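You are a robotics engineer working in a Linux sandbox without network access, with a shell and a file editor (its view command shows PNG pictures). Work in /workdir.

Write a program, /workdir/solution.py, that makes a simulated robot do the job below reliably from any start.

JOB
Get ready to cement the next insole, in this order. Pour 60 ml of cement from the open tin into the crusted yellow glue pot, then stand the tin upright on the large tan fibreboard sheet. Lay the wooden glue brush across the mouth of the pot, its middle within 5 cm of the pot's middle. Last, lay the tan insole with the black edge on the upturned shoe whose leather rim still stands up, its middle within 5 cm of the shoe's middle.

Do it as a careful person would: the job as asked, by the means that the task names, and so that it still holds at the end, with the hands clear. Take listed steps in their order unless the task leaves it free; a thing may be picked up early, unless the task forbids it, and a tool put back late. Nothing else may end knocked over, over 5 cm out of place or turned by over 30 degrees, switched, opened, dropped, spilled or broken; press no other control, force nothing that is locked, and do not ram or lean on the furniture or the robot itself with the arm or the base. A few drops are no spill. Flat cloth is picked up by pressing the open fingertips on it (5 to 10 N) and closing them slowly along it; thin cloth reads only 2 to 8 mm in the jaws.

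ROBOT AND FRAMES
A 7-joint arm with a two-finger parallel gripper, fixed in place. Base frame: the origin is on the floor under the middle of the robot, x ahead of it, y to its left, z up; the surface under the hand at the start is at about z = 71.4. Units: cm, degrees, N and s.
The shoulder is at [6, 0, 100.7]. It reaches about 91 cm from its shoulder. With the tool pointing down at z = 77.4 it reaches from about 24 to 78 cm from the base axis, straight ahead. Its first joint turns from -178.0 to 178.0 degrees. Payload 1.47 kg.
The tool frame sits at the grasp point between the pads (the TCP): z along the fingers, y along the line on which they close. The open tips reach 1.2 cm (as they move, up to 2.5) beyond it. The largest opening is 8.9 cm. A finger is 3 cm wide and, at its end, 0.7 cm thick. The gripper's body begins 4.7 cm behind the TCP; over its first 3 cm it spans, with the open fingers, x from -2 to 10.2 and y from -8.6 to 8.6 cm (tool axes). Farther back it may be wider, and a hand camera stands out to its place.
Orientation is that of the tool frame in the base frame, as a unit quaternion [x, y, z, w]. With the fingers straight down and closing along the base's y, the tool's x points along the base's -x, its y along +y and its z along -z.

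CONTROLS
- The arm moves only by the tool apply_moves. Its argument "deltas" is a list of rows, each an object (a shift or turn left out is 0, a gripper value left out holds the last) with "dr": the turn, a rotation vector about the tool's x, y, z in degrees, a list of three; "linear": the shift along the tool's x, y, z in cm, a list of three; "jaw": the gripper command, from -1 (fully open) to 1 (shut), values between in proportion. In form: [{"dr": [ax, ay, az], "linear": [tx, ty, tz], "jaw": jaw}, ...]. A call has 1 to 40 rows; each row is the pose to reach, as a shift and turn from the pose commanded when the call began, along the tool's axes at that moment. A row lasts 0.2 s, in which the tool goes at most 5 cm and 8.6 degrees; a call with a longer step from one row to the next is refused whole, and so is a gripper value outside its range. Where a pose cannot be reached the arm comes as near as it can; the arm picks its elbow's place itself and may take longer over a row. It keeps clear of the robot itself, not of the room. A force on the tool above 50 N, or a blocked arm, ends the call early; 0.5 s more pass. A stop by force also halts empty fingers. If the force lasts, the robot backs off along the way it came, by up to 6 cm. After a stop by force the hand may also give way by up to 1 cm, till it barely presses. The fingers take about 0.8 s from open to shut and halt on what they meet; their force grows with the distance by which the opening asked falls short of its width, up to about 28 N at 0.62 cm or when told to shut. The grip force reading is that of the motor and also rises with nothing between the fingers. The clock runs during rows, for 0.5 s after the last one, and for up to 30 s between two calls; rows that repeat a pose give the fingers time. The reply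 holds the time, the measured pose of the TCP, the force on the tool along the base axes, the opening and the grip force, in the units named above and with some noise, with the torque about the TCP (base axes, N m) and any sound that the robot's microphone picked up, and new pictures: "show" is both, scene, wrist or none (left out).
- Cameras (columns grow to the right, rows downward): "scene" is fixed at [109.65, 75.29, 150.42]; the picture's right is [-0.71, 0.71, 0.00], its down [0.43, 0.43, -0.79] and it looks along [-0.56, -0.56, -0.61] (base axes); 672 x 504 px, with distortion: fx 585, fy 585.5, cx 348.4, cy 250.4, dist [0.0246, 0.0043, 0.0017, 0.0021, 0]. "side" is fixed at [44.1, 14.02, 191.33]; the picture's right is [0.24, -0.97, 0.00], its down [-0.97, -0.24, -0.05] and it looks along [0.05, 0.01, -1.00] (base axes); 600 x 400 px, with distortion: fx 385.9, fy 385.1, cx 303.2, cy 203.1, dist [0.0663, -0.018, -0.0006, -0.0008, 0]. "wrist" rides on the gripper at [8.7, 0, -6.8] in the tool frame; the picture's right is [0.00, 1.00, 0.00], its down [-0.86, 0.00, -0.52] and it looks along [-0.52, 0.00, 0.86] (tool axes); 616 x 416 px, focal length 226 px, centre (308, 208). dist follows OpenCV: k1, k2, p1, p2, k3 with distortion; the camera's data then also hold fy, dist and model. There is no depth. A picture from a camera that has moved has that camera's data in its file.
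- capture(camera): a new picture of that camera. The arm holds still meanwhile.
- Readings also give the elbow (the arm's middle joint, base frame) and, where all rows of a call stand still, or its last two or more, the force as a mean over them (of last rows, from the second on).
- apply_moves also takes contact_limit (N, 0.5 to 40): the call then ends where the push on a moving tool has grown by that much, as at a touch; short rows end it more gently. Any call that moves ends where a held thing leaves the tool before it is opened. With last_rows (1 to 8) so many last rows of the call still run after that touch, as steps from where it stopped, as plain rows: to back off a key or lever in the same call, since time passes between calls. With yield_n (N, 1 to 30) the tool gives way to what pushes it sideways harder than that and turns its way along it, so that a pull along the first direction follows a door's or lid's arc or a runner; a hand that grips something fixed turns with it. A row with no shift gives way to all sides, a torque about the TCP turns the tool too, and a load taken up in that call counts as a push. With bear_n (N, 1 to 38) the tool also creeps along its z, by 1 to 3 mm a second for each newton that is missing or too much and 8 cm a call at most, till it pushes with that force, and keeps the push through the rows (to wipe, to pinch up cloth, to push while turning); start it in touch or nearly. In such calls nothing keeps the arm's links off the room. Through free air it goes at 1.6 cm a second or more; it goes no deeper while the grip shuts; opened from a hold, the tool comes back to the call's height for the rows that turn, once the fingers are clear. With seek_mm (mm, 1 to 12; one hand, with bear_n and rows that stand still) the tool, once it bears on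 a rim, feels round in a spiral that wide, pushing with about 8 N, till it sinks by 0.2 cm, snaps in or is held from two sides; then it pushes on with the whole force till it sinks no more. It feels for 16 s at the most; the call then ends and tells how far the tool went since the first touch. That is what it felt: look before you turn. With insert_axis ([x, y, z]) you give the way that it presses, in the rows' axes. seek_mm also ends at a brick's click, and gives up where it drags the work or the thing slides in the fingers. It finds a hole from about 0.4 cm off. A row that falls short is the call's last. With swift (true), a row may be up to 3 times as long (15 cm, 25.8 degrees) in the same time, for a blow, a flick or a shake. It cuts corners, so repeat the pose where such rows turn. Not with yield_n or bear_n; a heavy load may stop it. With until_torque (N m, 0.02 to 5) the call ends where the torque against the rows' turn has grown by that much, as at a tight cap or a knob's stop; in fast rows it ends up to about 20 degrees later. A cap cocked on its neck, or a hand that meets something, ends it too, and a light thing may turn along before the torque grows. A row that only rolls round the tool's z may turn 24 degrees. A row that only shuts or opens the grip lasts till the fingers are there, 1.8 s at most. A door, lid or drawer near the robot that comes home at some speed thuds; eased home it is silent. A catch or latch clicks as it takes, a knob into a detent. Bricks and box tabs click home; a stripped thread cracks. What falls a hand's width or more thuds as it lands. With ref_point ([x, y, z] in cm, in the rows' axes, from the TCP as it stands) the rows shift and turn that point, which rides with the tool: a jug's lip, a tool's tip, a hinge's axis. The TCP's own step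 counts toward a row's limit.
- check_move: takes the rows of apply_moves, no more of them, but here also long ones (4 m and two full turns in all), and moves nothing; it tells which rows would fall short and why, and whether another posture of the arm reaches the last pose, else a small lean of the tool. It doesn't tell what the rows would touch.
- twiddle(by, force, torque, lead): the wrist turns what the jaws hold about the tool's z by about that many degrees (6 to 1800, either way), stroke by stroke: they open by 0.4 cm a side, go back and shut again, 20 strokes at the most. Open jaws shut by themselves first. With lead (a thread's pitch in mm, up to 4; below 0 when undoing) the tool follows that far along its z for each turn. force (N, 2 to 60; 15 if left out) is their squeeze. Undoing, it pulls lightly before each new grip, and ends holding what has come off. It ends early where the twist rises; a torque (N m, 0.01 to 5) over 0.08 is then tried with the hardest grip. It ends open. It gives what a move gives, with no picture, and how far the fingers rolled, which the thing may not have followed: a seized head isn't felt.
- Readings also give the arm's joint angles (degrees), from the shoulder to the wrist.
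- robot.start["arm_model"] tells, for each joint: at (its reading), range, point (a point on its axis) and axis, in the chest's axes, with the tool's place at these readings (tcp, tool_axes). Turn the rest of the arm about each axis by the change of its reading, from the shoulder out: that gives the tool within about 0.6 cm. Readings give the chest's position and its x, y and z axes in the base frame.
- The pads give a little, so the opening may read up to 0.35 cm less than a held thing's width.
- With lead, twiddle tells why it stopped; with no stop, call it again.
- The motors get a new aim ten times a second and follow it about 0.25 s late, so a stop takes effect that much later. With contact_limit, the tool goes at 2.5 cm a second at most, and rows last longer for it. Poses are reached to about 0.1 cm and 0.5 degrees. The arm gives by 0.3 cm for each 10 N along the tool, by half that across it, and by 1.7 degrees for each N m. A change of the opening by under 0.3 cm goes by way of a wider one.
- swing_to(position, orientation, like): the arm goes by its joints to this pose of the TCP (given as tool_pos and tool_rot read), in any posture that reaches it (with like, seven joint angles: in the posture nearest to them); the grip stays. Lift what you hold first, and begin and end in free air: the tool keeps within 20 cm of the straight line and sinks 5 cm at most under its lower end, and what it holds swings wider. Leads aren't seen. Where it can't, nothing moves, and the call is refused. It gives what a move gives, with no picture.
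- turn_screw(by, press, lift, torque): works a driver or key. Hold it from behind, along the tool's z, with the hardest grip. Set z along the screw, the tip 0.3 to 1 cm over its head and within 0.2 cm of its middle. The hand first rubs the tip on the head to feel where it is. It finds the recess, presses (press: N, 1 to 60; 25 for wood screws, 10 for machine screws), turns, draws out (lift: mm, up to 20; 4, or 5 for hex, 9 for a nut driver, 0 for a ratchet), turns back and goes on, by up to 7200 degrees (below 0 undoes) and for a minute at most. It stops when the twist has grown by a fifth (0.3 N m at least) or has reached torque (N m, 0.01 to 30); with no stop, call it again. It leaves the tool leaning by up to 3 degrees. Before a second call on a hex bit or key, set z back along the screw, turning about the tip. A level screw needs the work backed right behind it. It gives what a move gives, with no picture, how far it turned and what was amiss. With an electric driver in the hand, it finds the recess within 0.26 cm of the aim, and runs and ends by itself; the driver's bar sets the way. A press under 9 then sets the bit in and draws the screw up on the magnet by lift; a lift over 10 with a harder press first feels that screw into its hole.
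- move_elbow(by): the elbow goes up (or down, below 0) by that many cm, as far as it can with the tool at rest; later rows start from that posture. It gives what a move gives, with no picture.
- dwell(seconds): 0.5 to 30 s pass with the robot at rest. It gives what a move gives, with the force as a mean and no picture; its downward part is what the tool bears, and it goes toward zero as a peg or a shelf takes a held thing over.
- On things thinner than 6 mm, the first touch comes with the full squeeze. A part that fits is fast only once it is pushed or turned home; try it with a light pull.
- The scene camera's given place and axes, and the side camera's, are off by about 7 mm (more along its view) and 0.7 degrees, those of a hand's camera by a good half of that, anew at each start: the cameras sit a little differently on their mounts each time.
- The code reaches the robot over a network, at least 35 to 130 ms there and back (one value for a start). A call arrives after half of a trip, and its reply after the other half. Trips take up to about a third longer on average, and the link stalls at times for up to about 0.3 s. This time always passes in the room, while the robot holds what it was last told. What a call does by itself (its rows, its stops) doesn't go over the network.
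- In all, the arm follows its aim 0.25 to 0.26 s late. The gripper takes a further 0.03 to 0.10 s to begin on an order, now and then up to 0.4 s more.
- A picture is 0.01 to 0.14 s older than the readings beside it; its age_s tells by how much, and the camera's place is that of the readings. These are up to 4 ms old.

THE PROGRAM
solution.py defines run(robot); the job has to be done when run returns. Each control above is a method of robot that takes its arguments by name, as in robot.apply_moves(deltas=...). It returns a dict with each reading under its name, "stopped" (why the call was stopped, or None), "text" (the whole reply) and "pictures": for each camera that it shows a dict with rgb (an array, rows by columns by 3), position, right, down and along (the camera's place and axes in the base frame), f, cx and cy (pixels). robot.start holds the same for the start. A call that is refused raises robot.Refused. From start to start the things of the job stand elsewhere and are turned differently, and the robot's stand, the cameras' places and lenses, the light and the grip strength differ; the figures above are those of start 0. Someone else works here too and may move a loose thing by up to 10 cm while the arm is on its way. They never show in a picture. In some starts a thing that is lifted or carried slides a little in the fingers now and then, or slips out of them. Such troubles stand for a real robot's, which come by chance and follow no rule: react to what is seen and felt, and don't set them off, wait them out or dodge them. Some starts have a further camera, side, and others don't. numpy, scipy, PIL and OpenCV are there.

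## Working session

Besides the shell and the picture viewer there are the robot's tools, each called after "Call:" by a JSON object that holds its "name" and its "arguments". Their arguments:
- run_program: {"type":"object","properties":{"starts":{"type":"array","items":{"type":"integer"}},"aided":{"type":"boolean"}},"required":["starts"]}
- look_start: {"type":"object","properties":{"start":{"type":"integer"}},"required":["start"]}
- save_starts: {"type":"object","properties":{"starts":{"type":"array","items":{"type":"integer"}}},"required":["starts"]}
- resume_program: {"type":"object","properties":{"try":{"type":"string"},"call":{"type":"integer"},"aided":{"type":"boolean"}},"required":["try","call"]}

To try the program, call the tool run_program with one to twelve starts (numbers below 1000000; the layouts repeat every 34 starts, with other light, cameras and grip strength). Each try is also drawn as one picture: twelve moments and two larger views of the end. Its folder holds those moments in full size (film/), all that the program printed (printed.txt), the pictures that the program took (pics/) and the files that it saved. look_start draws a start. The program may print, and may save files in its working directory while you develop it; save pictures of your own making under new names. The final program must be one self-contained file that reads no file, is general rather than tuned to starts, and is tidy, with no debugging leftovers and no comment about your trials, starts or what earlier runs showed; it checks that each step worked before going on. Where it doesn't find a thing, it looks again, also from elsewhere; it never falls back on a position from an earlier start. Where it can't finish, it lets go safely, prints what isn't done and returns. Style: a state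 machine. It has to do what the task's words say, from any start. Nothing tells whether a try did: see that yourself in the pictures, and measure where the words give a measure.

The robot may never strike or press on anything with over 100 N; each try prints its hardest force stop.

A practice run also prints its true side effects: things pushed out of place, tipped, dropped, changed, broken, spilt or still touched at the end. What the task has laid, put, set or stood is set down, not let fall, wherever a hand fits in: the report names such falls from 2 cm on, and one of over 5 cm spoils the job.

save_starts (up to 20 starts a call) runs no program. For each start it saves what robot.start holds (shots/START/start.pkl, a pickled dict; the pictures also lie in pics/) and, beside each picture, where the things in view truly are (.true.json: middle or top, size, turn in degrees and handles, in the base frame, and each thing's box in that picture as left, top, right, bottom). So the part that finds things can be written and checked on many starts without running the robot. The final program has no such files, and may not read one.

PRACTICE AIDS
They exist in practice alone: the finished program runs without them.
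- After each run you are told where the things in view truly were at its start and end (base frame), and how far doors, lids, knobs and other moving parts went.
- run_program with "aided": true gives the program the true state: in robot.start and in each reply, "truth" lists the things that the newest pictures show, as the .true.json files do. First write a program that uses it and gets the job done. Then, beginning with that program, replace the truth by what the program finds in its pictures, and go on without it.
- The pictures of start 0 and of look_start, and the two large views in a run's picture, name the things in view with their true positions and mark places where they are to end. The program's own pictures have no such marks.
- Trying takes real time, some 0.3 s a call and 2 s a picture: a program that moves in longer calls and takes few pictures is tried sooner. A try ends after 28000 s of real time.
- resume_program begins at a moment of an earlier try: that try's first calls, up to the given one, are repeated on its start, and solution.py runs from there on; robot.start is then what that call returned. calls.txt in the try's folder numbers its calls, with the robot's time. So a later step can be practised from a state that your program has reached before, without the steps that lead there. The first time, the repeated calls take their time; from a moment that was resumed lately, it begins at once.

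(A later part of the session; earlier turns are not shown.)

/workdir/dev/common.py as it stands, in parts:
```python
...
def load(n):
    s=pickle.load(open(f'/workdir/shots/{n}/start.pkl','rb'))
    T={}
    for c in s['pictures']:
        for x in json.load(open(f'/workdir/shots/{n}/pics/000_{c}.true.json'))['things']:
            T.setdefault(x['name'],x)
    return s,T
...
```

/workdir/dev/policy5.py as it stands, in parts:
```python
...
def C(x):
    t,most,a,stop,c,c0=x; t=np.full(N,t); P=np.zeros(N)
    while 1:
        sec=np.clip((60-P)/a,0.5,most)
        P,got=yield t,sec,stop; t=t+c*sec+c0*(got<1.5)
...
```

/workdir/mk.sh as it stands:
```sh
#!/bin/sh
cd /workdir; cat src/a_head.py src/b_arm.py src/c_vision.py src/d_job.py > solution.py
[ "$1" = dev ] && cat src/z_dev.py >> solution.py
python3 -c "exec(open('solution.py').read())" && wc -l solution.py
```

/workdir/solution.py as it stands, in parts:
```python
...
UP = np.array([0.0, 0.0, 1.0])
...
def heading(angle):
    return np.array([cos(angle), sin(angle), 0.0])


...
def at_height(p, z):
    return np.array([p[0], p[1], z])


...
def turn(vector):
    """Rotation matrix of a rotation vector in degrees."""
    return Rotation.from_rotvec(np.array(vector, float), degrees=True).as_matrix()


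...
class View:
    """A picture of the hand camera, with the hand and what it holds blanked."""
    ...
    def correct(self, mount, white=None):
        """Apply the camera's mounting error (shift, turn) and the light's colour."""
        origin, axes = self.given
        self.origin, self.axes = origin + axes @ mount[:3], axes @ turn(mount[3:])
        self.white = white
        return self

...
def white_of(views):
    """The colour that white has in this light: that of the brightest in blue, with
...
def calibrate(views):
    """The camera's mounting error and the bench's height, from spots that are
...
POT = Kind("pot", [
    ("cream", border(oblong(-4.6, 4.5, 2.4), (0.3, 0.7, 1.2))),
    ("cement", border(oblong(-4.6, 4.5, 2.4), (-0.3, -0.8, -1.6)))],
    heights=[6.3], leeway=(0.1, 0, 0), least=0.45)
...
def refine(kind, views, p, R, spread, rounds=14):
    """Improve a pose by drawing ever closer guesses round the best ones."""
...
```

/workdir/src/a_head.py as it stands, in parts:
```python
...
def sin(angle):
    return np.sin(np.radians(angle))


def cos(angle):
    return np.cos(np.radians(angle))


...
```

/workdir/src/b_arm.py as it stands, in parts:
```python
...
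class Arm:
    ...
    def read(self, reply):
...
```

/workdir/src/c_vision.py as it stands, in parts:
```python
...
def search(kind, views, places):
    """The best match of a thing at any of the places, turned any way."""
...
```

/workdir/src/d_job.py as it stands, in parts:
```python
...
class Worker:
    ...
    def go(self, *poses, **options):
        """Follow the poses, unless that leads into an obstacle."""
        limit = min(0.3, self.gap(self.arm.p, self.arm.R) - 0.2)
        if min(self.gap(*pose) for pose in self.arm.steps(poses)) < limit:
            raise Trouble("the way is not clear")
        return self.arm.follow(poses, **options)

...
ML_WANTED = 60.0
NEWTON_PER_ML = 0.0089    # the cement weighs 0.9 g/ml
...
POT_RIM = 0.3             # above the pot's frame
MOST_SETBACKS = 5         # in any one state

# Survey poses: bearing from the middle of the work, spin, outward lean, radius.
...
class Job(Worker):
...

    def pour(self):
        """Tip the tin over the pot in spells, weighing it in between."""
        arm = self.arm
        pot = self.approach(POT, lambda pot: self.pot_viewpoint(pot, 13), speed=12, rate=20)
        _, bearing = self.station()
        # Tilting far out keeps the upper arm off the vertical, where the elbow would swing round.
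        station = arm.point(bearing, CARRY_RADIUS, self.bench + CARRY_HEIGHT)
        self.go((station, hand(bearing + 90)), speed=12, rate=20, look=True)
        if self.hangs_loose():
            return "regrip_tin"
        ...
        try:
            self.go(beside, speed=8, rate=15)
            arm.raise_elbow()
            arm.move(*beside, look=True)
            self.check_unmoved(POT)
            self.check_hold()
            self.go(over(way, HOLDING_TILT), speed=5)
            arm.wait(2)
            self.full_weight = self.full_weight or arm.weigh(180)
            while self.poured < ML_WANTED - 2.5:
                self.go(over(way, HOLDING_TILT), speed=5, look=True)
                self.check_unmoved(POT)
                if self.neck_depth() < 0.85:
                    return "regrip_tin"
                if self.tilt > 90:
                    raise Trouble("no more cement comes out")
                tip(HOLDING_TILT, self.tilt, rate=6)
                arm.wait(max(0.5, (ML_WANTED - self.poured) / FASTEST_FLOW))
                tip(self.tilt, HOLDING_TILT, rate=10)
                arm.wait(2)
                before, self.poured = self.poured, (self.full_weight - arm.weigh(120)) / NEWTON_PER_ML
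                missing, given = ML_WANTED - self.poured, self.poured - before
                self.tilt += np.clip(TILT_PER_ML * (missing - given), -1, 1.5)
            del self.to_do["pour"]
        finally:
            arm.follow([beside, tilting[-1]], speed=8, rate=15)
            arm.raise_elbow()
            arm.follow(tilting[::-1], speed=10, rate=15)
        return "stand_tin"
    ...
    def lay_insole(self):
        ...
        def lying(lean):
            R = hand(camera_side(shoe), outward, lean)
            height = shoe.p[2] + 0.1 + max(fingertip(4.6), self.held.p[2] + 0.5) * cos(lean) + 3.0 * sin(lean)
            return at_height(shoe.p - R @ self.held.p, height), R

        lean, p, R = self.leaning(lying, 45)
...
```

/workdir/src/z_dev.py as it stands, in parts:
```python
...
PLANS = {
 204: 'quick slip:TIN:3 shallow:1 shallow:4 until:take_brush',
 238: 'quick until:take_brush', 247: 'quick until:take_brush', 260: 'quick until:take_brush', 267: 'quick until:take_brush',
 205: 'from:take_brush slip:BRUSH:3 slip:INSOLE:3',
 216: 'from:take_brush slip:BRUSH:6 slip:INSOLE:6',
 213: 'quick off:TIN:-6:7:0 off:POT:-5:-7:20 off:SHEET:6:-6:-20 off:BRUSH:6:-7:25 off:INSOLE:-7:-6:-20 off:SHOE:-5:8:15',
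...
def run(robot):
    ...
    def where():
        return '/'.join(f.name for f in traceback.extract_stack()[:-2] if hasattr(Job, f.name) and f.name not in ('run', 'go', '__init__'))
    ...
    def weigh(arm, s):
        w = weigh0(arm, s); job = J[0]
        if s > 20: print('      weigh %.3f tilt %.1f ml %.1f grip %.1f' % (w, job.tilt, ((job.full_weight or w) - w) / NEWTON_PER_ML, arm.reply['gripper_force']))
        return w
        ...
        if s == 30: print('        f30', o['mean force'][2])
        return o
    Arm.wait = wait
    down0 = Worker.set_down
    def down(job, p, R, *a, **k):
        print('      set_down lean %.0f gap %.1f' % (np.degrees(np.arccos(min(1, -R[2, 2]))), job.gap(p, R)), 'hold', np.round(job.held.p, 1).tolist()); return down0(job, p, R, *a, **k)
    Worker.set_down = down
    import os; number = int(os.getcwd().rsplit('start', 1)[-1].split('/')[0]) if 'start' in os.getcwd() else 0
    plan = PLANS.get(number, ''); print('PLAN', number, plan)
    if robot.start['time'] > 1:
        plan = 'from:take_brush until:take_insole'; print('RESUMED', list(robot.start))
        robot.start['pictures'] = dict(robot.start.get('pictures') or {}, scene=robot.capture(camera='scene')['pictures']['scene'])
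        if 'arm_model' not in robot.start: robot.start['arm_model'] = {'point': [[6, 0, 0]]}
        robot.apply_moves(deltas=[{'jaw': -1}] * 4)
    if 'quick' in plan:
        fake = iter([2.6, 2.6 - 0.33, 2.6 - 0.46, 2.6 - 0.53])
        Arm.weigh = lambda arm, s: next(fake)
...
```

View /workdir/out/e1.png

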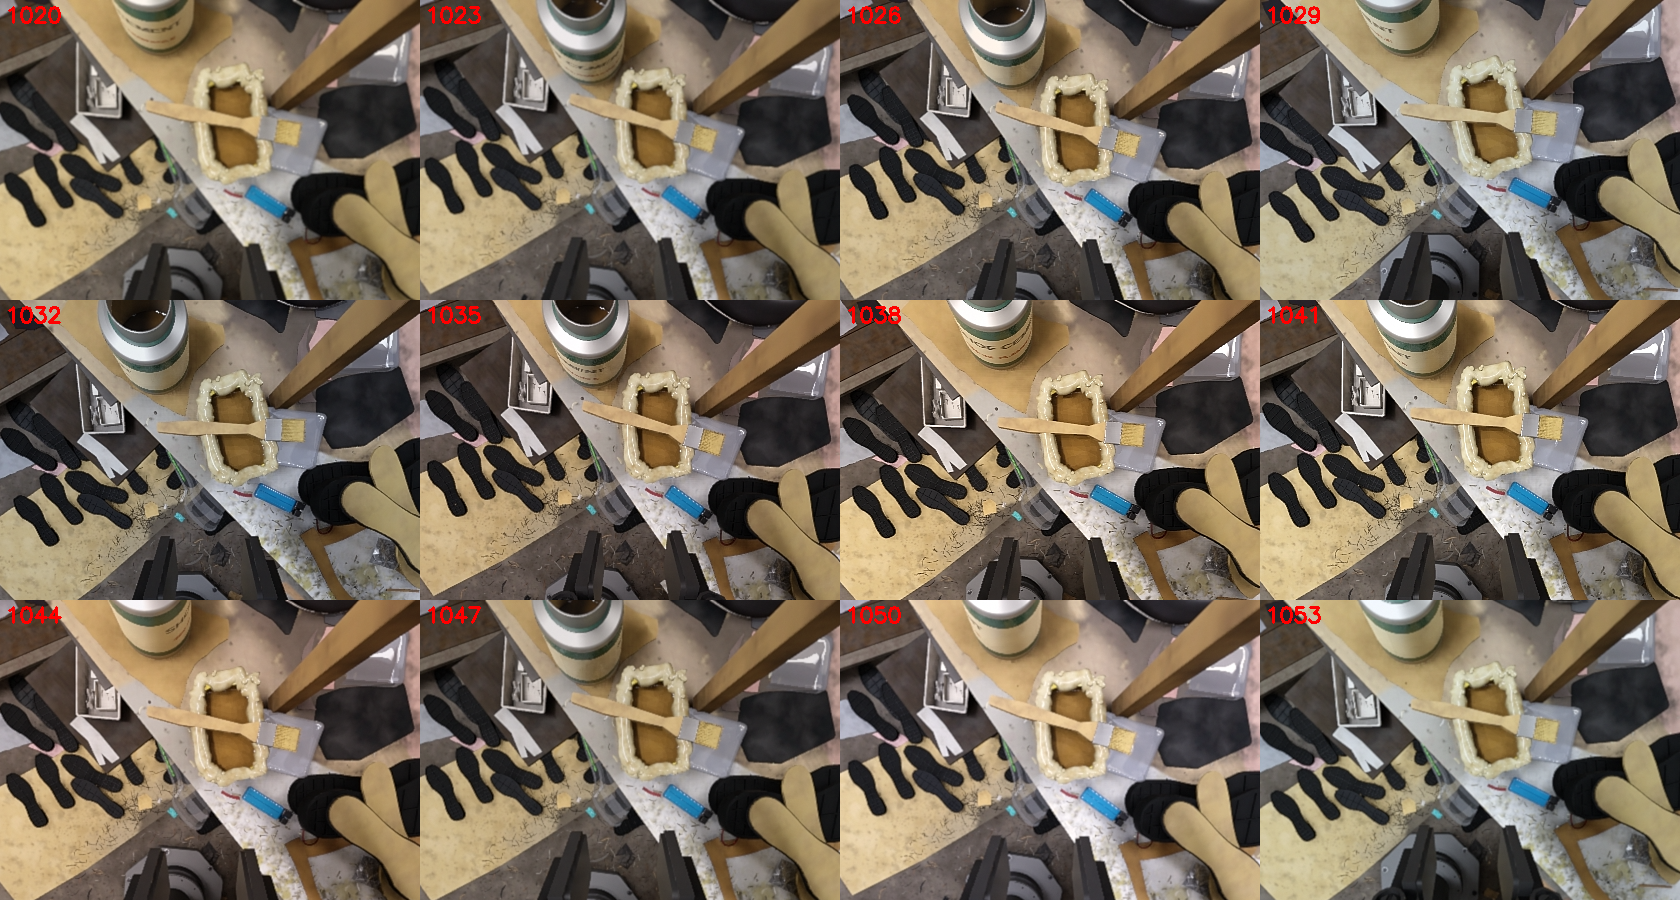

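View /workdir/out/e2.png

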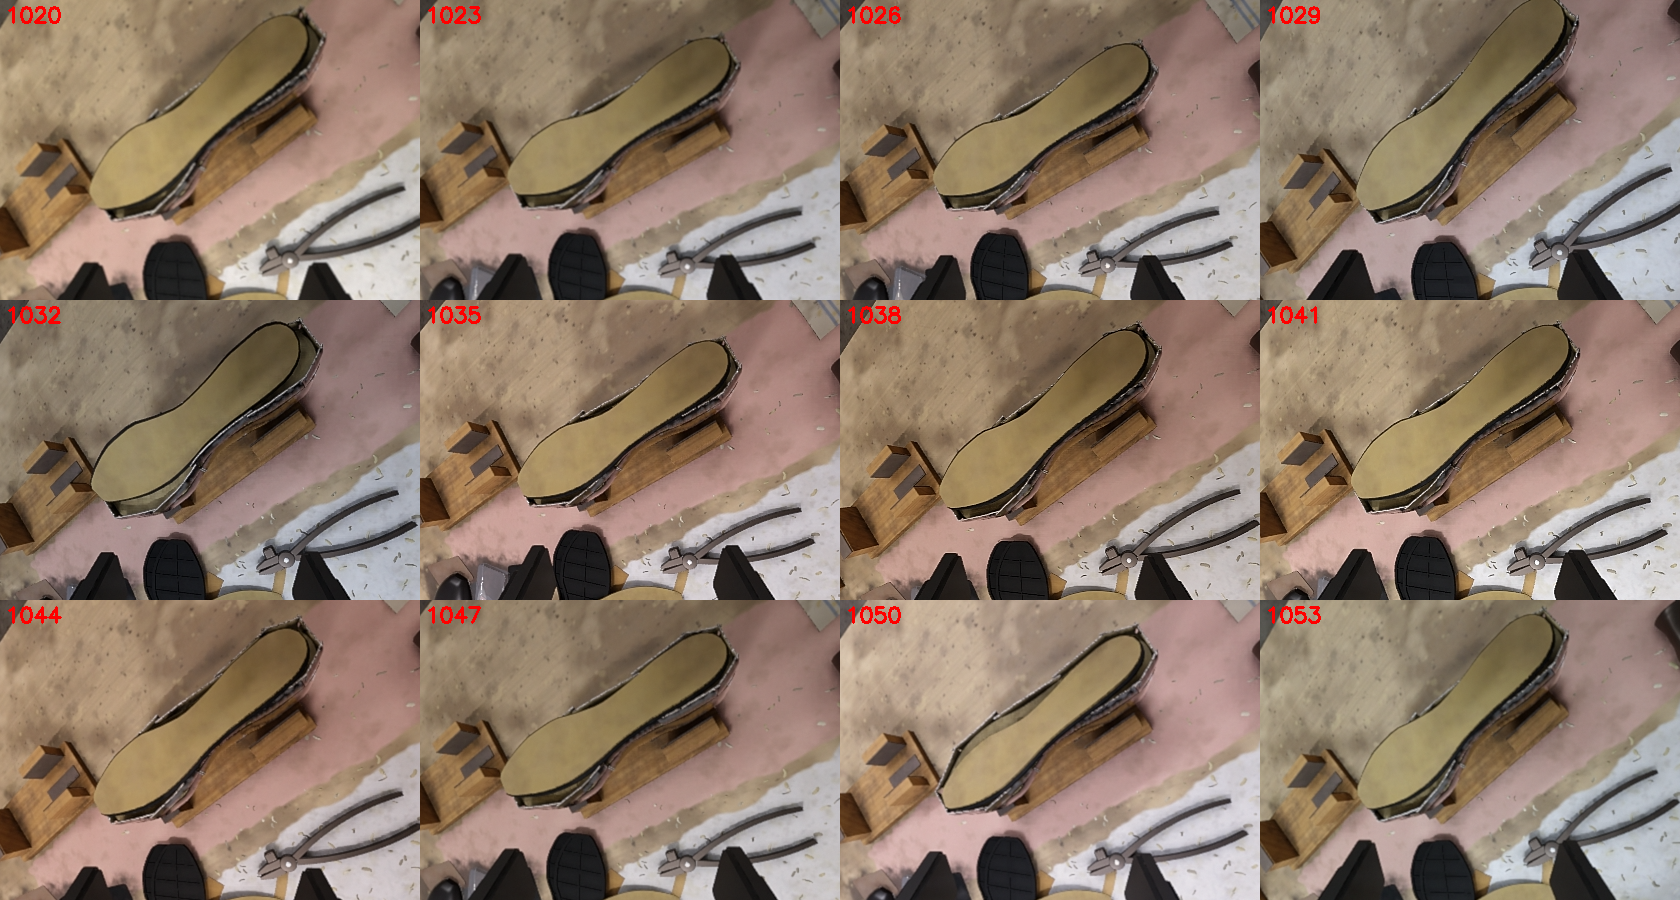

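```bash
cd /workdir && grep -h "END leather" runs/028_start*/log.txt runs/024_start*/log.txt | awk '{print $(NF-2), $NF}' | sort | tr '\n' ';'; echo; python3 - <<'E'
import glob,cv2,numpy as np,json
fs=sorted(glob.glob('/workdir/runs/029_start1023/pics/*wrist.png'))
print([f.split('/')[-1][:3] for f in fs])
E
awk '{printf "%s:%s:%s ", $1,$2,substr($4,1,2)}' runs/029_start1023/calls.txt | cut -c1-2200
```

```text
75.3] 6;75.3] 6;75.3] 6;84.2] 20;84.2] 21;84.7] 7;84.9] 1;84.9] 1;84.9] 1;84.9] 1;84.9] 1;84.9] 1;84.9] 1;84.9] 1;84.9] 1;84.9] 1;84.9] 1;84.9] 1;84.9] 2;84.9] 2;84.9] 2;
['000', '003', '005', '006', '008', '009', '011', '012', '014', '017', '022', '024', '026', '035', '038', '043', '053', '055', '060', '061', '063', '064', '065', '067', '069', '074', '075', '077', '083', '099', '113', '125', '136', '151', '153', '158', '159', '161', '167', '169', '170', '171', '172', '173', '175', '180', '181', '183', '189', '190', '192', '196', '198', '200', '206']
1:1.9:ap 2:4.6:sw 3:7.6:ap 4:10.4:ap 5:14.1:ap 6:16.7:ap 7:20.3:ap 8:23.9:ap 9:26.7:ap 10:61.9:ap 11:63.2:mo 12:65.8:ap 13:68.0:ap 14:70.0:ap 15:72.3:ap 16:75.9:ap 17:82.3:ap 18:85.9:ap 19:94.2:ap 20:96.5:ap 21:98.7:ap 22:101.3:ap 23:103.5:ap 24:105.6:ap 25:107.4:ap 26:108.8:mo 27:111.4:ap 28:113.2:ap 29:115.1:ap 30:117.6:ap 31:121.2:ap 32:123.7:ap 33:126.0:ap 34:128.4:ap 35:131.0:ap 36:133.2:ap 37:135.3:ap 38:137.1:ap 39:138.4:mo 40:141.0:ap 41:143.1:ap 42:145.0:ap 43:147.4:ap 44:149.8:ap 45:152.2:ap 46:156.3:ap 47:158.7:ap 48:160.9:ap 49:164.8:ap 50:166.1:mo 51:168.7:ap 52:170.7:ap 53:172.9:ap 54:175.3:ap 55:178.8:ap 56:185.5:ap 57:188.9:ap 58:195.0:ap 59:195.8:mo 60:198.6:ap 61:199.6:mo 62:201.4:ap 63:204.0:ap 64:206.6:dw 65:237.1:dw 66:267.6:dw 67:298.2:dw 68:328.7:dw 69:359.3:dw 70:389.8:dw 71:391.6:ap 72:396.0:ap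 73:406.5:dw 74:409.3:ap 75:411.9:dw 76:442.4:dw 77:473.0:dw 78:503.5:dw 79:534.0:dw 80:535.8:ap 81:540.1:ap 82:543.1:dw 83:545.7:ap 84:548.2:dw 85:578.8:dw 86:609.3:dw 87:639.9:dw 88:670.4:dw 89:672.2:ap 90:676.6:ap 91:679.2:dw 92:682.0:ap 93:684.6:dw 94:715.1:dw 95:745.7:dw 96:776.2:dw 97:806.8:dw 98:808.5:ap 99:813.1:ap 100:814.2:dw 101:816.8:ap 102:819.3:dw 103:849.9:dw 104:880.4:dw 105:911.0:dw 106:941.5:dw 107:944.8:ap 108:950.2:ap 109:957.8:ap 110:960.0:ap 111:961.8:mo 112:965.0:ap 113:967.6:ap 114:970.6:ap 115:974.5:ap 116:976.7:ap 117:978.9:ap 118:985.5:ap 119:987.1:mo 120:989.7:ap 121:991.9:ap 122:994.2:ap 123:995.4:ap 124:997.6:ap 125:1000.1:ap 126:1002.3:ap 127:1004.7:ap 128:1008.8:ap 129:1011.0:ap 130:1013.2:ap 131:1018.2:ap 132:1019.7:mo 133:1022.3:ap 134:1024.2:ap 135:1026.8:ap 136:1027.9:ap 137:1030.1:ap 138:1033.9:ap 139:1038.5:ap 140:1040.4:mo 141:1043.8:ap 142:1046.4:ap 143:1049.3:ap 144:1052.1:ap 145:1054.3:ap 146:1058.7:ap 147:1062.6:ap 148:1065.0:mo 149:1067.3:ap 150:1070.3:ap 151:1072.5:ap 152:1074.6:ap 153:1078.2:ap 154:1086.5:ap 155:1089.2:ap 156:1091.8:mo 157:1094.7:ap 158:1097.7:ap 159:1100.2:ap 160:1103.2:ap 161:1105.3:ap 162:1109.4:ap 
```

```bash
cd /workdir && python3 - <<'E'
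import glob,cv2,numpy as np,json
ims=[]
for n in '077 083 099 113 125 136 181 183 189'.split():
    im=cv2.imread(f'/workdir/runs/029_start1023/pics/{n}_wrist.png')[60:400,0:460]; cv2.putText(im,n,(5,22),0,0.7,(0,0,255),2); ims.append(im)
cv2.imwrite('/workdir/out/s1023.png',np.vstack([np.hstack(ims[i:i+3]) for i in range(0,9,3)]))
E
```

```text
(no output)
```

View /workdir/out/s1023.png

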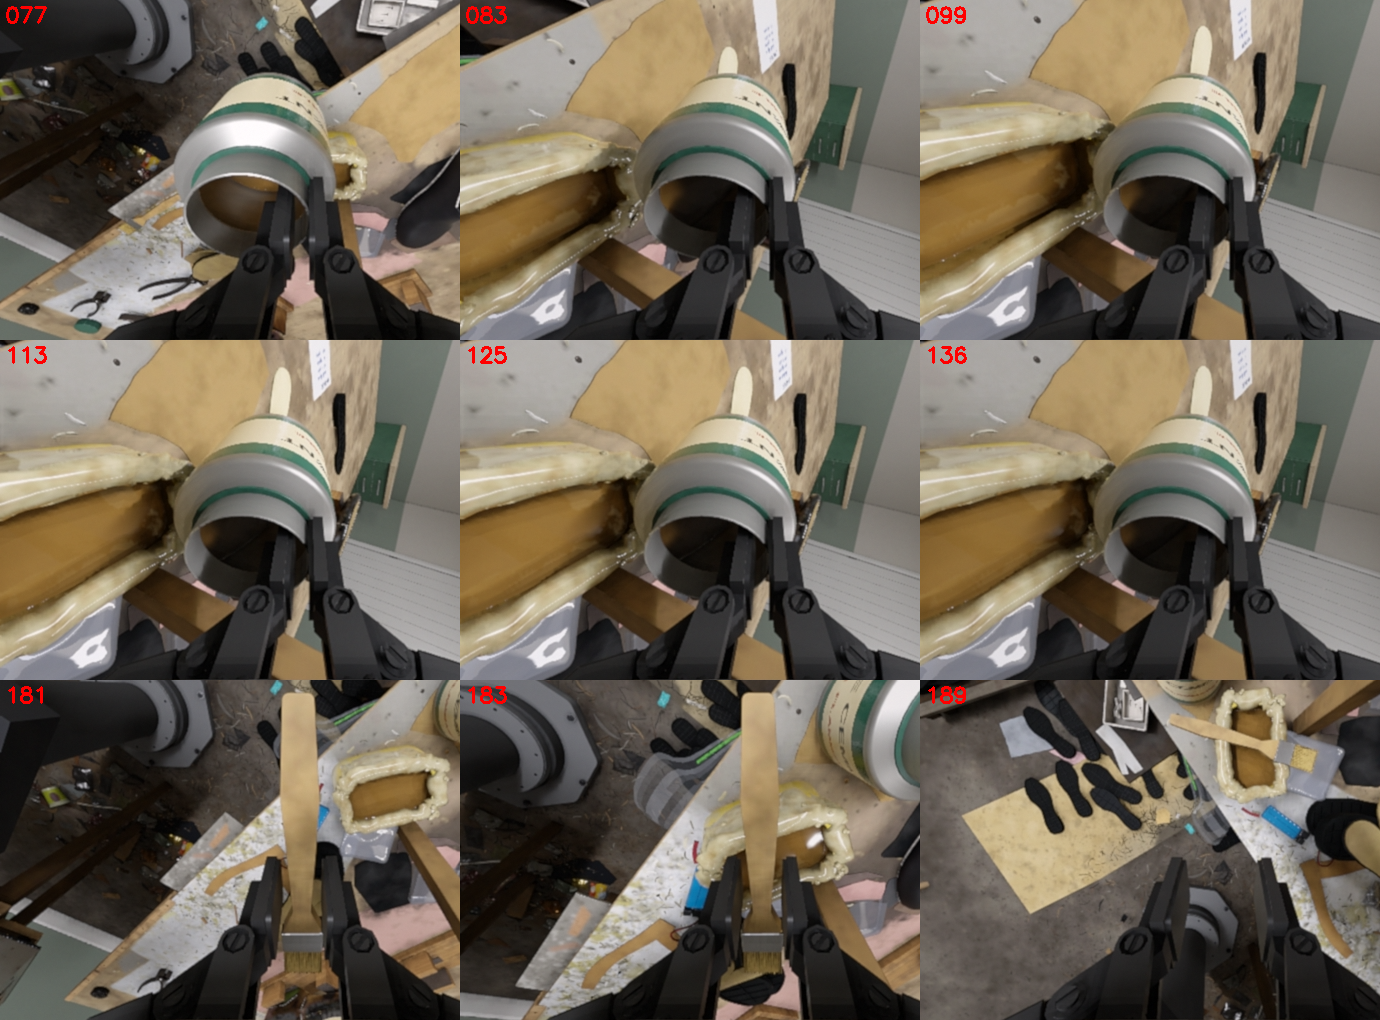

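```bash
cd /workdir && cat runs/029_start1023/pics/181_wrist.json | cut -c1-600; echo; python3 - <<'E'
import glob,re,numpy as np
rows=[]
for f in sorted(glob.glob('/workdir/runs/0[12]*_start*/log.txt')):
    s=open(f).read()
    a=re.search(r'END leather.*?\[(.*?)\] (\S+) (\S+)',s); b=re.search(r'END cemented.*?\[(.*?)\] (\S+)',s)
    if not a or not b: continue
    p=np.array(eval(a.group(1))); q=np.array(eval(b.group(1)))
    if p[2]<80: continue
    m=re.findall(r'set_down lean (\d+) gap \S+ hold \[(.*?)\]',s)
    if not m: continue
    y=np.radians(float(b.group(2))); d=p-q
    rows.append((int(m[-1][0]),f.split('/')[-2],d[0]*np.cos(y)+d[1]*np.sin(y),-d[0]*np.sin(y)+d[1]*np.cos(y),float(a.group(2))-float(b.group(2)),p[2],a.group(3),m[-1][1]))
for r in sorted(rows): print('lean %2d %-13s x %5.1f y %5.1f yaw %4.0f z %.1f tilt %s hold %s'%r)
E
```

```text
{"position": [38.0, 48.67, 103.07], "right": [0.6976, 0.7166, -0.0031], "down": [0.6133, -0.5948, 0.5195], "along": [0.3704, -0.3643, -0.8545], "f": 225.9, "cx": 308.0, "cy": 208.0, "age_s": 0.039}

lean  7 015_start10   x  -0.6 y  -0.1 yaw   -1 z 84.3 tilt 15 hold -2.5, -0.5, 2.8
lean  7 016_start113  x  -0.2 y  -0.3 yaw   -2 z 84.9 tilt 1 hold -2.8, -0.3, 2.2
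lean  7 016_start118  x  -0.0 y   0.2 yaw    2 z 84.2 tilt 20 hold -2.9, -0.4, 2.0
lean  7 020_start205  x  -0.0 y   0.2 yaw    1 z 84.2 tilt 20 hold -2.9, -0.4, 2.1
lean  7 021_start131  x  -0.0 y   0.1 yaw    2 z 84.2 tilt 20 hold -2.8, -0.4, 2.5
lean  7 021_start132  x  -0.1 y  -0.0 yaw    1 z 84.7 tilt 9 hold -3.1, -0.5, 2.0
lean  7 025_start146  x  -0.2 y   0.2 yaw    0 z 84.2 tilt 21 hold -2.9, -0.6, 1.6
lean  7 028_start403  x  -0.3 y   0.1 yaw    1 z 84.2 tilt 20 hold -2.7, -0.4, 2.2
lean  7 028_start404  x  -0.1 y  -0.1 yaw    0 z 84.7 tilt 7 hold -2.7, -0.3, 1.6
lean  7 028_start406  x  -0.0 y   0.2 yaw    0 z 84.2 tilt 21 hold -2.7, -0.5, 1.7
lean  8 021_start134  x  -0.2 y  -0.0 yaw    0 z 84.7 tilt 9 hold -2.9, -0.4, 2.1
lean  8 025_start168  x   0.1 y  -0.3 yaw   -4 z 84.9 tilt 1 hold -3.0, -0.4, 1.6
lean  8 028_start440  x  -0.1 y  -0.2 yaw   -3 z 84.9 tilt 1 hold -3.0, -0.5, 2.0
lean  9 016_start124  x   0.3 y  -0.3 yaw   -1 z 84.9 tilt 1 hold -2.7, -0.4, 1.8
lean  9 016_start126  x   0.2 y   0.0 yaw    0 z 84.8 tilt 7 hold -3.1, -0.5, 1.5
lean  9 024_start138  x   0.3 y  -0.4 yaw   -1 z 84.9 tilt 1 hold -2.9, -0.3, 2.2
lean  9 024_start170  x   0.3 y  -0.3 yaw   -1 z 84.9 tilt 1 hold -2.9, -0.4, 1.8
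lean 15 020_start237  x   0.5 y  -0.5 yaw   -1 z 84.9 tilt 1 hold -3.1, -0.5, 1.9
lean 15 021_start213  x   0.4 y  -0.4 yaw    0 z 84.9 tilt 1 hold -2.9, -0.4, 1.8
lean 15 021_start217  x   0.3 y  -0.7 yaw   -1 z 84.9 tilt 1 hold -2.7, -0.4, 2.3
lean 15 024_start179  x   0.5 y  -0.6 yaw   -1 z 84.9 tilt 1 hold -3.1, -0.5, 2.1
lean 15 028_start407  x   0.2 y  -0.5 yaw   -1 z 84.9 tilt 1 hold -2.7, -0.4, 2.0
lean 15 028_start441  x   0.1 y  -0.4 yaw   -2 z 84.9 tilt 1 hold -2.8, -0.4, 2.4
lean 18 015_start15   x  -0.1 y  -0.4 yaw   -2 z 84.9 tilt 1 hold -3.1, -0.4, 2.0
lean 18 016_start110  x  -0.3 y  -0.4 yaw   -2 z 84.9 tilt 1 hold -2.7, -0.5, 2.2
lean 18 016_start119  x   0.2 y  -0.3 yaw   -1 z 84.9 tilt 1 hold -2.9, -0.5, 2.1
lean 18 016_start121  x  -0.2 y  -0.3 yaw   -1 z 84.9 tilt 2 hold -2.7, -0.6, 2.0
lean 18 016_start122  x  -0.1 y   0.1 yaw    0 z 84.2 tilt 20 hold -2.8, -0.4, 2.1
lean 18 016_start125  x  -0.1 y  -0.4 yaw   -3 z 84.9 tilt 1 hold -2.8, -0.4, 2.1
lean 18 021_start123  x  -0.3 y  -0.2 yaw   -2 z 84.9 tilt 1 hold -2.7, -0.4, 2.0
lean 18 021_start127  x  -0.2 y   0.2 yaw    2 z 84.3 tilt 20 hold -3.0, -0.5, 2.1
lean 18 021_start129  x  -0.1 y   0.1 yaw    0 z 84.2 tilt 20 hold -2.9, -0.4, 2.1
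lean 18 021_start130  x  -0.0 y   0.1 yaw    2 z 84.5 tilt 13 hold -2.9, -0.4, 2.1
lean 18 021_start133  x  -0.2 y  -0.3 yaw   -1 z 84.9 tilt 1 hold -2.7, -0.4, 2.2
lean 18 024_start139  x  -0.2 y  -0.2 yaw   -2 z 84.9 tilt 1 hold -2.9, -0.3, 2.0
lean 18 024_start142  x  -0.5 y  -0.5 yaw   -3 z 84.9 tilt 1 hold -2.7, -0.4, 2.4
lean 18 024_start143  x  -0.3 y  -0.2 yaw   -3 z 84.9 tilt 1 hold -2.7, -0.5, 2.4
lean 18 024_start151  x  -0.4 y   0.2 yaw   -4 z 84.9 tilt 2 hold -2.8, -0.5, 2.4
lean 18 025_start139  x  -0.2 y  -0.3 yaw   -2 z 84.9 tilt 1 hold -2.9, -0.4, 2.0
lean 18 028_start401  x  -0.2 y  -0.3 yaw   -2 z 84.9 tilt 1 hold -2.9, -0.5, 2.3
lean 18 028_start402  x  -0.3 y  -0.2 yaw   -1 z 84.9 tilt 2 hold -2.9, -0.4, 2.2
lean 18 028_start405  x   0.0 y  -0.3 yaw   -1 z 84.9 tilt 2 hold -2.7, -0.4, 2.4
lean 19 021_start128  x  -0.2 y  -0.4 yaw   -2 z 84.9 tilt 1 hold -2.8, -0.4, 1.7
lean 19 025_start141  x  -0.3 y   0.2 yaw    1 z 84.2 tilt 20 hold -2.8, -0.4, 1.9
lean 19 028_start400  x  -0.1 y  -0.4 yaw   -2 z 84.9 tilt 1 hold -2.8, -0.3, 1.8
lean 20 016_start120  x   0.2 y  -0.4 yaw   -2 z 84.9 tilt 1 hold -2.9, -0.4, 1.9
lean 20 024_start140  x   0.2 y  -0.4 yaw   -1 z 84.9 tilt 1 hold -2.8, -0.4, 1.8
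lean 38 020_start216  x   0.4 y  -1.0 yaw   -1 z 84.4 tilt 21 hold -2.7, -0.5, 1.8
lean 39 015_start12   x   0.4 y  -1.3 yaw   -3 z 84.5 tilt 23 hold -2.7, -0.4, 2.3
```

```bash
cd /workdir && cat > dev/potwhen.py <<'E'
__name__='x'
import sys,json,glob
exec(open('/workdir/solution.py').read())
d='/workdir/runs/029_start1023/pics/'
def mk(n):
    j=json.load(open(d+n+'_wrist.json')); j['rgb']=cv2.imread(d+n+'_wrist.png')[...,::-1].copy()
    A=np.transpose([j['right'],j['down'],j['along']]); C=np.transpose([[0,1,0],[-0.857,0,-0.515],[-0.515,0,0.857]])
    R=Rotation.from_matrix(A@C.T); p=np.array(j['position'])-R.as_matrix()@[8.7,0,-6.8]
    return View({'pictures':{'wrist':j},'tool_pos':p,'tool_rot':R.as_quat(),'opening':8.87 if int(n)<15 else 2})
S=[mk(n) for n in '003 005 006 008 009 011 012'.split()]
m,b=calibrate(S); w=white_of(S)
p=np.array([52.4,48.3,78.3]); R=turn(-120*UP)
for n,vs in [('survey',S)]+[(n,[mk(n)]) for n in '075 083 099 113 125 136 158 181 183 189'.split()]:
    t=refine(POT,[v.correct(m,w) for v in vs],p,R,np.array([.3,.3,0,0,0,2])); print(n,t.p.round(2),round(t.yaw,1),round(float(t.fit),2))
E
python3 dev/potwhen.py; python3 - <<'E'
import glob,re,numpy as np
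blocks=[]
for f in glob.glob('/workdir/runs/02[58]_start*/log.txt'):
    cur=[]
    for l in open(f):
        if 'f30' in l: cur.append(float(l.split()[-1]))
        elif 'weigh' in l and cur: blocks.append(cur); cur=[]
print(len(blocks), blocks[0], blocks[1])
for lag in range(1,6):
    d=[b[i+lag]-b[i] for b in blocks for i in range(len(b)-lag)]
    print(lag,len(d),'sd of one 30 s mean: %.4f N = %.2f ml; mean diff %.4f'%(np.std(d)/2**.5,np.std(d)/2**.5/0.0089,np.mean(d)))
E
ls runs | grep -E "start(118|122)$"; cat dev/policy5.py
```

```text
survey [52.49 48.52 78.3 ] -119.2 0.69
075 [52.47 48.23 78.3 ] -118.3 0.77
083 [52.87 48.53 78.3 ] -121.1 0.55
099 [52.92 48.61 78.3 ] -121.2 0.56
113 [52.87 48.68 78.3 ] -122.3 0.58
125 [52.9  48.64 78.3 ] -120.8 0.58
136 [52.92 48.69 78.3 ] -121.9 0.58
158 [52.36 48.09 78.3 ] -118.7 0.75
181 [52.5  48.27 78.3 ] -120.1 0.8
183 [52.1  47.92 78.3 ] -123.3 0.39
189 [52.21 48.24 78.3 ] -119.2 0.69
56 [-2.7, -2.63, -2.62, -2.61, -2.57, -2.66] [-2.26, -2.29, -2.28, -2.24]
1 188 sd of one 30 s mean: 0.0272 N = 3.05 ml; mean diff -0.0011
2 132 sd of one 30 s mean: 0.0268 N = 3.01 ml; mean diff -0.0002
3 76 sd of one 30 s mean: 0.0310 N = 3.48 ml; mean diff -0.0020
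4 20 sd of one 30 s mean: 0.0416 N = 4.67 ml; mean diff -0.0030
5 10 sd of one 30 s mean: 0.0390 N = 4.38 ml; mean diff -0.0080
016_start118
016_start122
017_start118
017_start122
019_start118
019_start122
import numpy as np,sys
from scipy.optimize import differential_evolution
N=1200; G=np.array([(73.06,8.01,np.exp(.91),1,6.1,.66,1.7),(70.23,7.88,np.exp(.07),2,6.4,.53,2.2),(67.44,7.86,np.exp(-1.25),3,6.4,.48,2.3),(73.63,8.39,np.exp(.8)*2,1,1,.5,1.6)]); th0,s,k,p,extra,st,sw=G[np.arange(N)%4].T
r=np.random.default_rng(1); off=r.normal(0,.55,N); sag0=-r.uniform(2,4.5,N)*(r.random(N)<.12); bias=r.normal(0,1.3,N); SW=r.random((12,N))<.08; EN=r.normal(0,1,(12,N))*st; WN=r.normal(0,1,(12,N))*sw; k=k*np.exp(r.normal(0,.1,N))
def spell(V,th,hold):
    for x,dt in [(th-x,1/3) for x in np.arange(11,0,-2)]+[(th,(hold+extra)/14)]*14+[(th-x,.2) for x in np.arange(1,12,2)]:
        E=np.maximum(s*(x-th0)-V,0); V=V+np.minimum(E*.5,dt*k*(E/40)**p)
    return V
def run(policy,x):
    V=np.zeros(N); P=np.zeros(N); sag=sag0.copy(); n=np.zeros(N); top=np.zeros(N); g=policy(x); th,hold,stop=next(g); on=np.ones(N,bool)
    for i in range(12):
        on&=(P<stop)&(th<=90); 
        if not on.any(): break
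        sag=np.where(SW[i],0,sag); V=np.where(on,spell(V,th+off+sag+EN[i],hold),V); n+=on; top=np.where(on,np.maximum(top,th),top)
        b=P; P=np.where(on,V+bias+WN[i],P); th,hold,stop=g.send((P,P-b))
    return V,n,top
def C(x):
    t,most,a,stop,c,c0=x; t=np.full(N,t); P=np.zeros(N)
    while 1:
        sec=np.clip((60-P)/a,0.5,most)
        P,got=yield t,sec,stop; t=t+c*sec+c0*(got<1.5)
def E(x):
    t,most,a,stop,frac,g,hi=x; t=np.full(N,t); P=np.zeros(N)
    while 1:
        sec=np.clip((60-P)/a,0.5,most)
        P,got=yield t,sec,stop; t=t+np.clip(frac*(60-P)-g*got,-1,hi)
def F(x):
    t,H,stop,frac,g,hi=x; t=np.full(N,t); P=np.zeros(N)
    while 1:
        P,got=yield t,H,stop; t=t+np.clip(frac*(60-P)-g*got,-1,hi)
def show(f,x):
    V,n,top=run(f,x); print(f.__name__,np.round(x,3).tolist(),'%.1f±%.1f >5: %.1f%% >8: %.1f%% n%.1f top %.1f/%.1f'%(V.mean(),V.std(),100*(abs(V-60)>5).mean(),100*(abs(V-60)>8).mean(),n.mean(),top.mean(),np.percentile(top,99)),[round(V[i::4].mean(),1) for i in range(4)],flush=True)
def cost(x,f):
    V,n,top=run(f,x); return np.mean((V-60)**4)**.25+.2*n.mean()+.04*top.mean()
if __name__=='__main__':
    show(C,[80,8,5,58,.15,.5])
    for f,b in ((C,[(77,82),(3,14),(2,9),(54,60),(0,.3),(0,1.5)]),(E,[(77,82),(3,14),(2,9),(54,60),(0,.25),(0,.2),(1,4)]),(F,[(77,82),(0.5,10),(54,60),(0,.25),(0,.2),(1,4)])):
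        show(f,differential_evolution(cost,b,args=(f,),maxiter=22,popsize=8,seed=0,polish=False).x)
```

```bash
cd /workdir && for d in runs/017_start118 runs/017_start122 runs/019_start118 runs/019_start122; do echo == $d; (cat $d/printed.txt; grep -E "weigh|spill" $d/log.txt 2>/dev/null) | tail -6 | cut -c1-160; done; cat > dev/policy6.py <<'E'
import numpy as np
N=8000; G=np.array([(73.06,8.01,np.exp(.91),1,6.1,.66,1.7),(70.23,7.88,np.exp(.07),2,6.4,.53,2.2),(67.44,7.86,np.exp(-1.25),3,6.4,.48,2.3),(73.63,8.39,np.exp(.8)*2,1,1,.5,1.6)]); th0,s,k,p,extra,st,sw=G[np.arange(N)%4].T
r=np.random.default_rng(1); off=r.normal(0,.55,N); sag0=-r.uniform(2,4.5,N)*(r.random(N)<.12); B=r.normal(0,1,N); SW=r.random((14,N))<.08; EN=r.normal(0,1,(14,N))*st; W1,W2=r.normal(0,1,(2,14,N)); k=k*np.exp(r.normal(0,.1,N))
def spell(V,th,hold):
    for x,dt in [(th-x,1/3) for x in np.arange(11,0,-2)]+[(th,(hold+extra)/14)]*14+[(th-x,.2) for x in np.arange(1,12,2)]:
        E=np.maximum(s*(x-th0)-V,0); V=V+np.minimum(E*.5,dt*k*(E/40)**p)
    return V
def run(first,short,more,near,stop,sd=3.1):
    V=np.zeros(N); P=np.zeros(N); sag=sag0.copy(); n=np.zeros(N); T=np.full(N,first*1.); on=np.ones(N,bool); th=np.full(N,81.); bias=B*sd/(first/30)**.5
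    for i in range(14):
        on&=(P<stop)&(th<=90)
        if not on.any(): break
        sag=np.where(SW[i],0,sag); V=np.where(on,spell(V,th+off+sag+EN[i],np.maximum(.5,(60-P)/6)),V); n+=on
        a=V+bias+W1[i]*sd/(short/30)**.5; again=(a>near)&(more>0)
        if more: a=np.where(again,(a*short+(V+bias+W2[i]*sd/(more/30)**.5)*more)/(short+more),a)
        T+=on*(short+15+again*more); b=P; P=np.where(on,a,P); th=th+np.clip(.1*((60-P)-(P-b)),-1,1.5)
    e=abs(V-60); print(first,short,more,near,stop,'%.1f±%.1f >4: %.1f%% >5: %.1f%% >6: %.1f%% >9: %.2f%% n %.1f T %.0f'%(V.mean(),V.std(),*[100*(e>x).mean() for x in (4,5,6,9)],n.mean(),T.mean()))
for a in [(180,120,0,0,57.5),(180,120,0,0,58),(300,120,0,0,58),(300,60,180,54,58),(300,60,240,55,57.5),(300,90,210,56,58),(300,90,210,56,57.5),(420,90,300,56,57.5),(420,90,300,56,58),(600,120,480,56,58)]: run(*a)
E
python3 dev/policy6.py
```

```text
== runs/017_start118
== runs/017_start122
== runs/019_start118
      weigh 2.643 tilt 79.0 ml 0.0
      weigh 1.685 tilt 79.0 ml 0.0
== runs/019_start122
      weigh 2.640 tilt 79.0 ml 0.0
      weigh 1.732 tilt 79.0 ml 0.0
180 120 0 0 57.5 59.2±2.4 >4: 10.5% >5: 4.4% >6: 1.8% >9: 0.24% n 4.7 T 816
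180 120 0 0 58 59.6±2.3 >4: 8.4% >5: 3.5% >6: 1.5% >9: 0.26% n 4.9 T 841
300 120 0 0 58 59.6±2.2 >4: 6.9% >5: 2.8% >6: 1.2% >9: 0.26% n 4.9 T 961
300 60 180 54 58 59.8±2.1 >4: 4.7% >5: 2.0% >6: 1.0% >9: 0.25% n 4.9 T 1051
300 60 240 55 57.5 59.5±2.1 >4: 5.5% >5: 2.1% >6: 1.0% >9: 0.22% n 4.7 T 1068
300 90 210 56 58 59.8±2.0 >4: 4.3% >5: 1.8% >6: 1.0% >9: 0.25% n 4.9 T 1165
300 90 210 56 57.5 59.5±2.1 >4: 5.0% >5: 2.0% >6: 0.9% >9: 0.24% n 4.8 T 1114
420 90 300 56 57.5 59.5±2.0 >4: 3.9% >5: 1.5% >6: 0.9% >9: 0.24% n 4.8 T 1370
420 90 300 56 58 59.8±1.9 >4: 3.1% >5: 1.5% >6: 0.9% >9: 0.24% n 4.9 T 1433
600 120 480 56 58 59.7±1.8 >4: 2.3% >5: 1.3% >6: 0.9% >9: 0.21% n 5.0 T 2069
```

```bash
cd /workdir && cp solution.py out/solution_029.py && python3 - <<'E'
def sub(path, pairs):
    s=open(path).read()
    for a,b in pairs:
        assert s.count(a)==1,(path,a,s.count(a)); s=s.replace(a,b)
    open(path,'w').write(s)
sub('src/d_job.py',[
("self.full_weight or arm.weigh(180)","self.full_weight or arm.weigh(300)"),
("while self.poured < ML_WANTED - 2.5:","while self.poured < ML_WANTED - 2:"),
("before, self.poured = self.poured, (self.full_weight - arm.weigh(120)) / NEWTON_PER_ML","before, self.poured = self.poured, self.weigh_poured()"),
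('''    def pour(self):
''','''    def weigh_poured(self):
        """How much has left the tin; near the goal the noise is averaged for longer."""
        def poured(seconds):
            return (self.full_weight - self.arm.weigh(seconds)) / NEWTON_PER_ML

        rough = poured(60)
        return rough if rough < ML_WANTED - 6 else (rough + 3 * poured(180)) / 4

    def pour(self):
'''),
("""            return at_height(shoe.p - R @ self.held.p, height), R
""","""            # From a leaning hand it comes down a little farther out than it is let go.
            place = shoe.p + shoe.R @ INSOLE_SEAT - 1.25 * sin(lean) * heading(outward)
            return at_height(place - R @ self.held.p, height), R
"""),
("""MOST_SETBACKS = 5         # in any one state
""","""INSOLE_SEAT = (0, -0.45, 0)   # in the shoe's frame: there both sides of the rim bear it
MOST_SETBACKS = 5         # in any one state
"""),
])
sub('src/z_dev.py',[("    plan = PLANS.get(number, '');","    plan = PLANS.get(number, 'from:take_insole' if 510 <= number < 612 else '');")])
E
./mk.sh dev
```

```text
1209 solution.py
```

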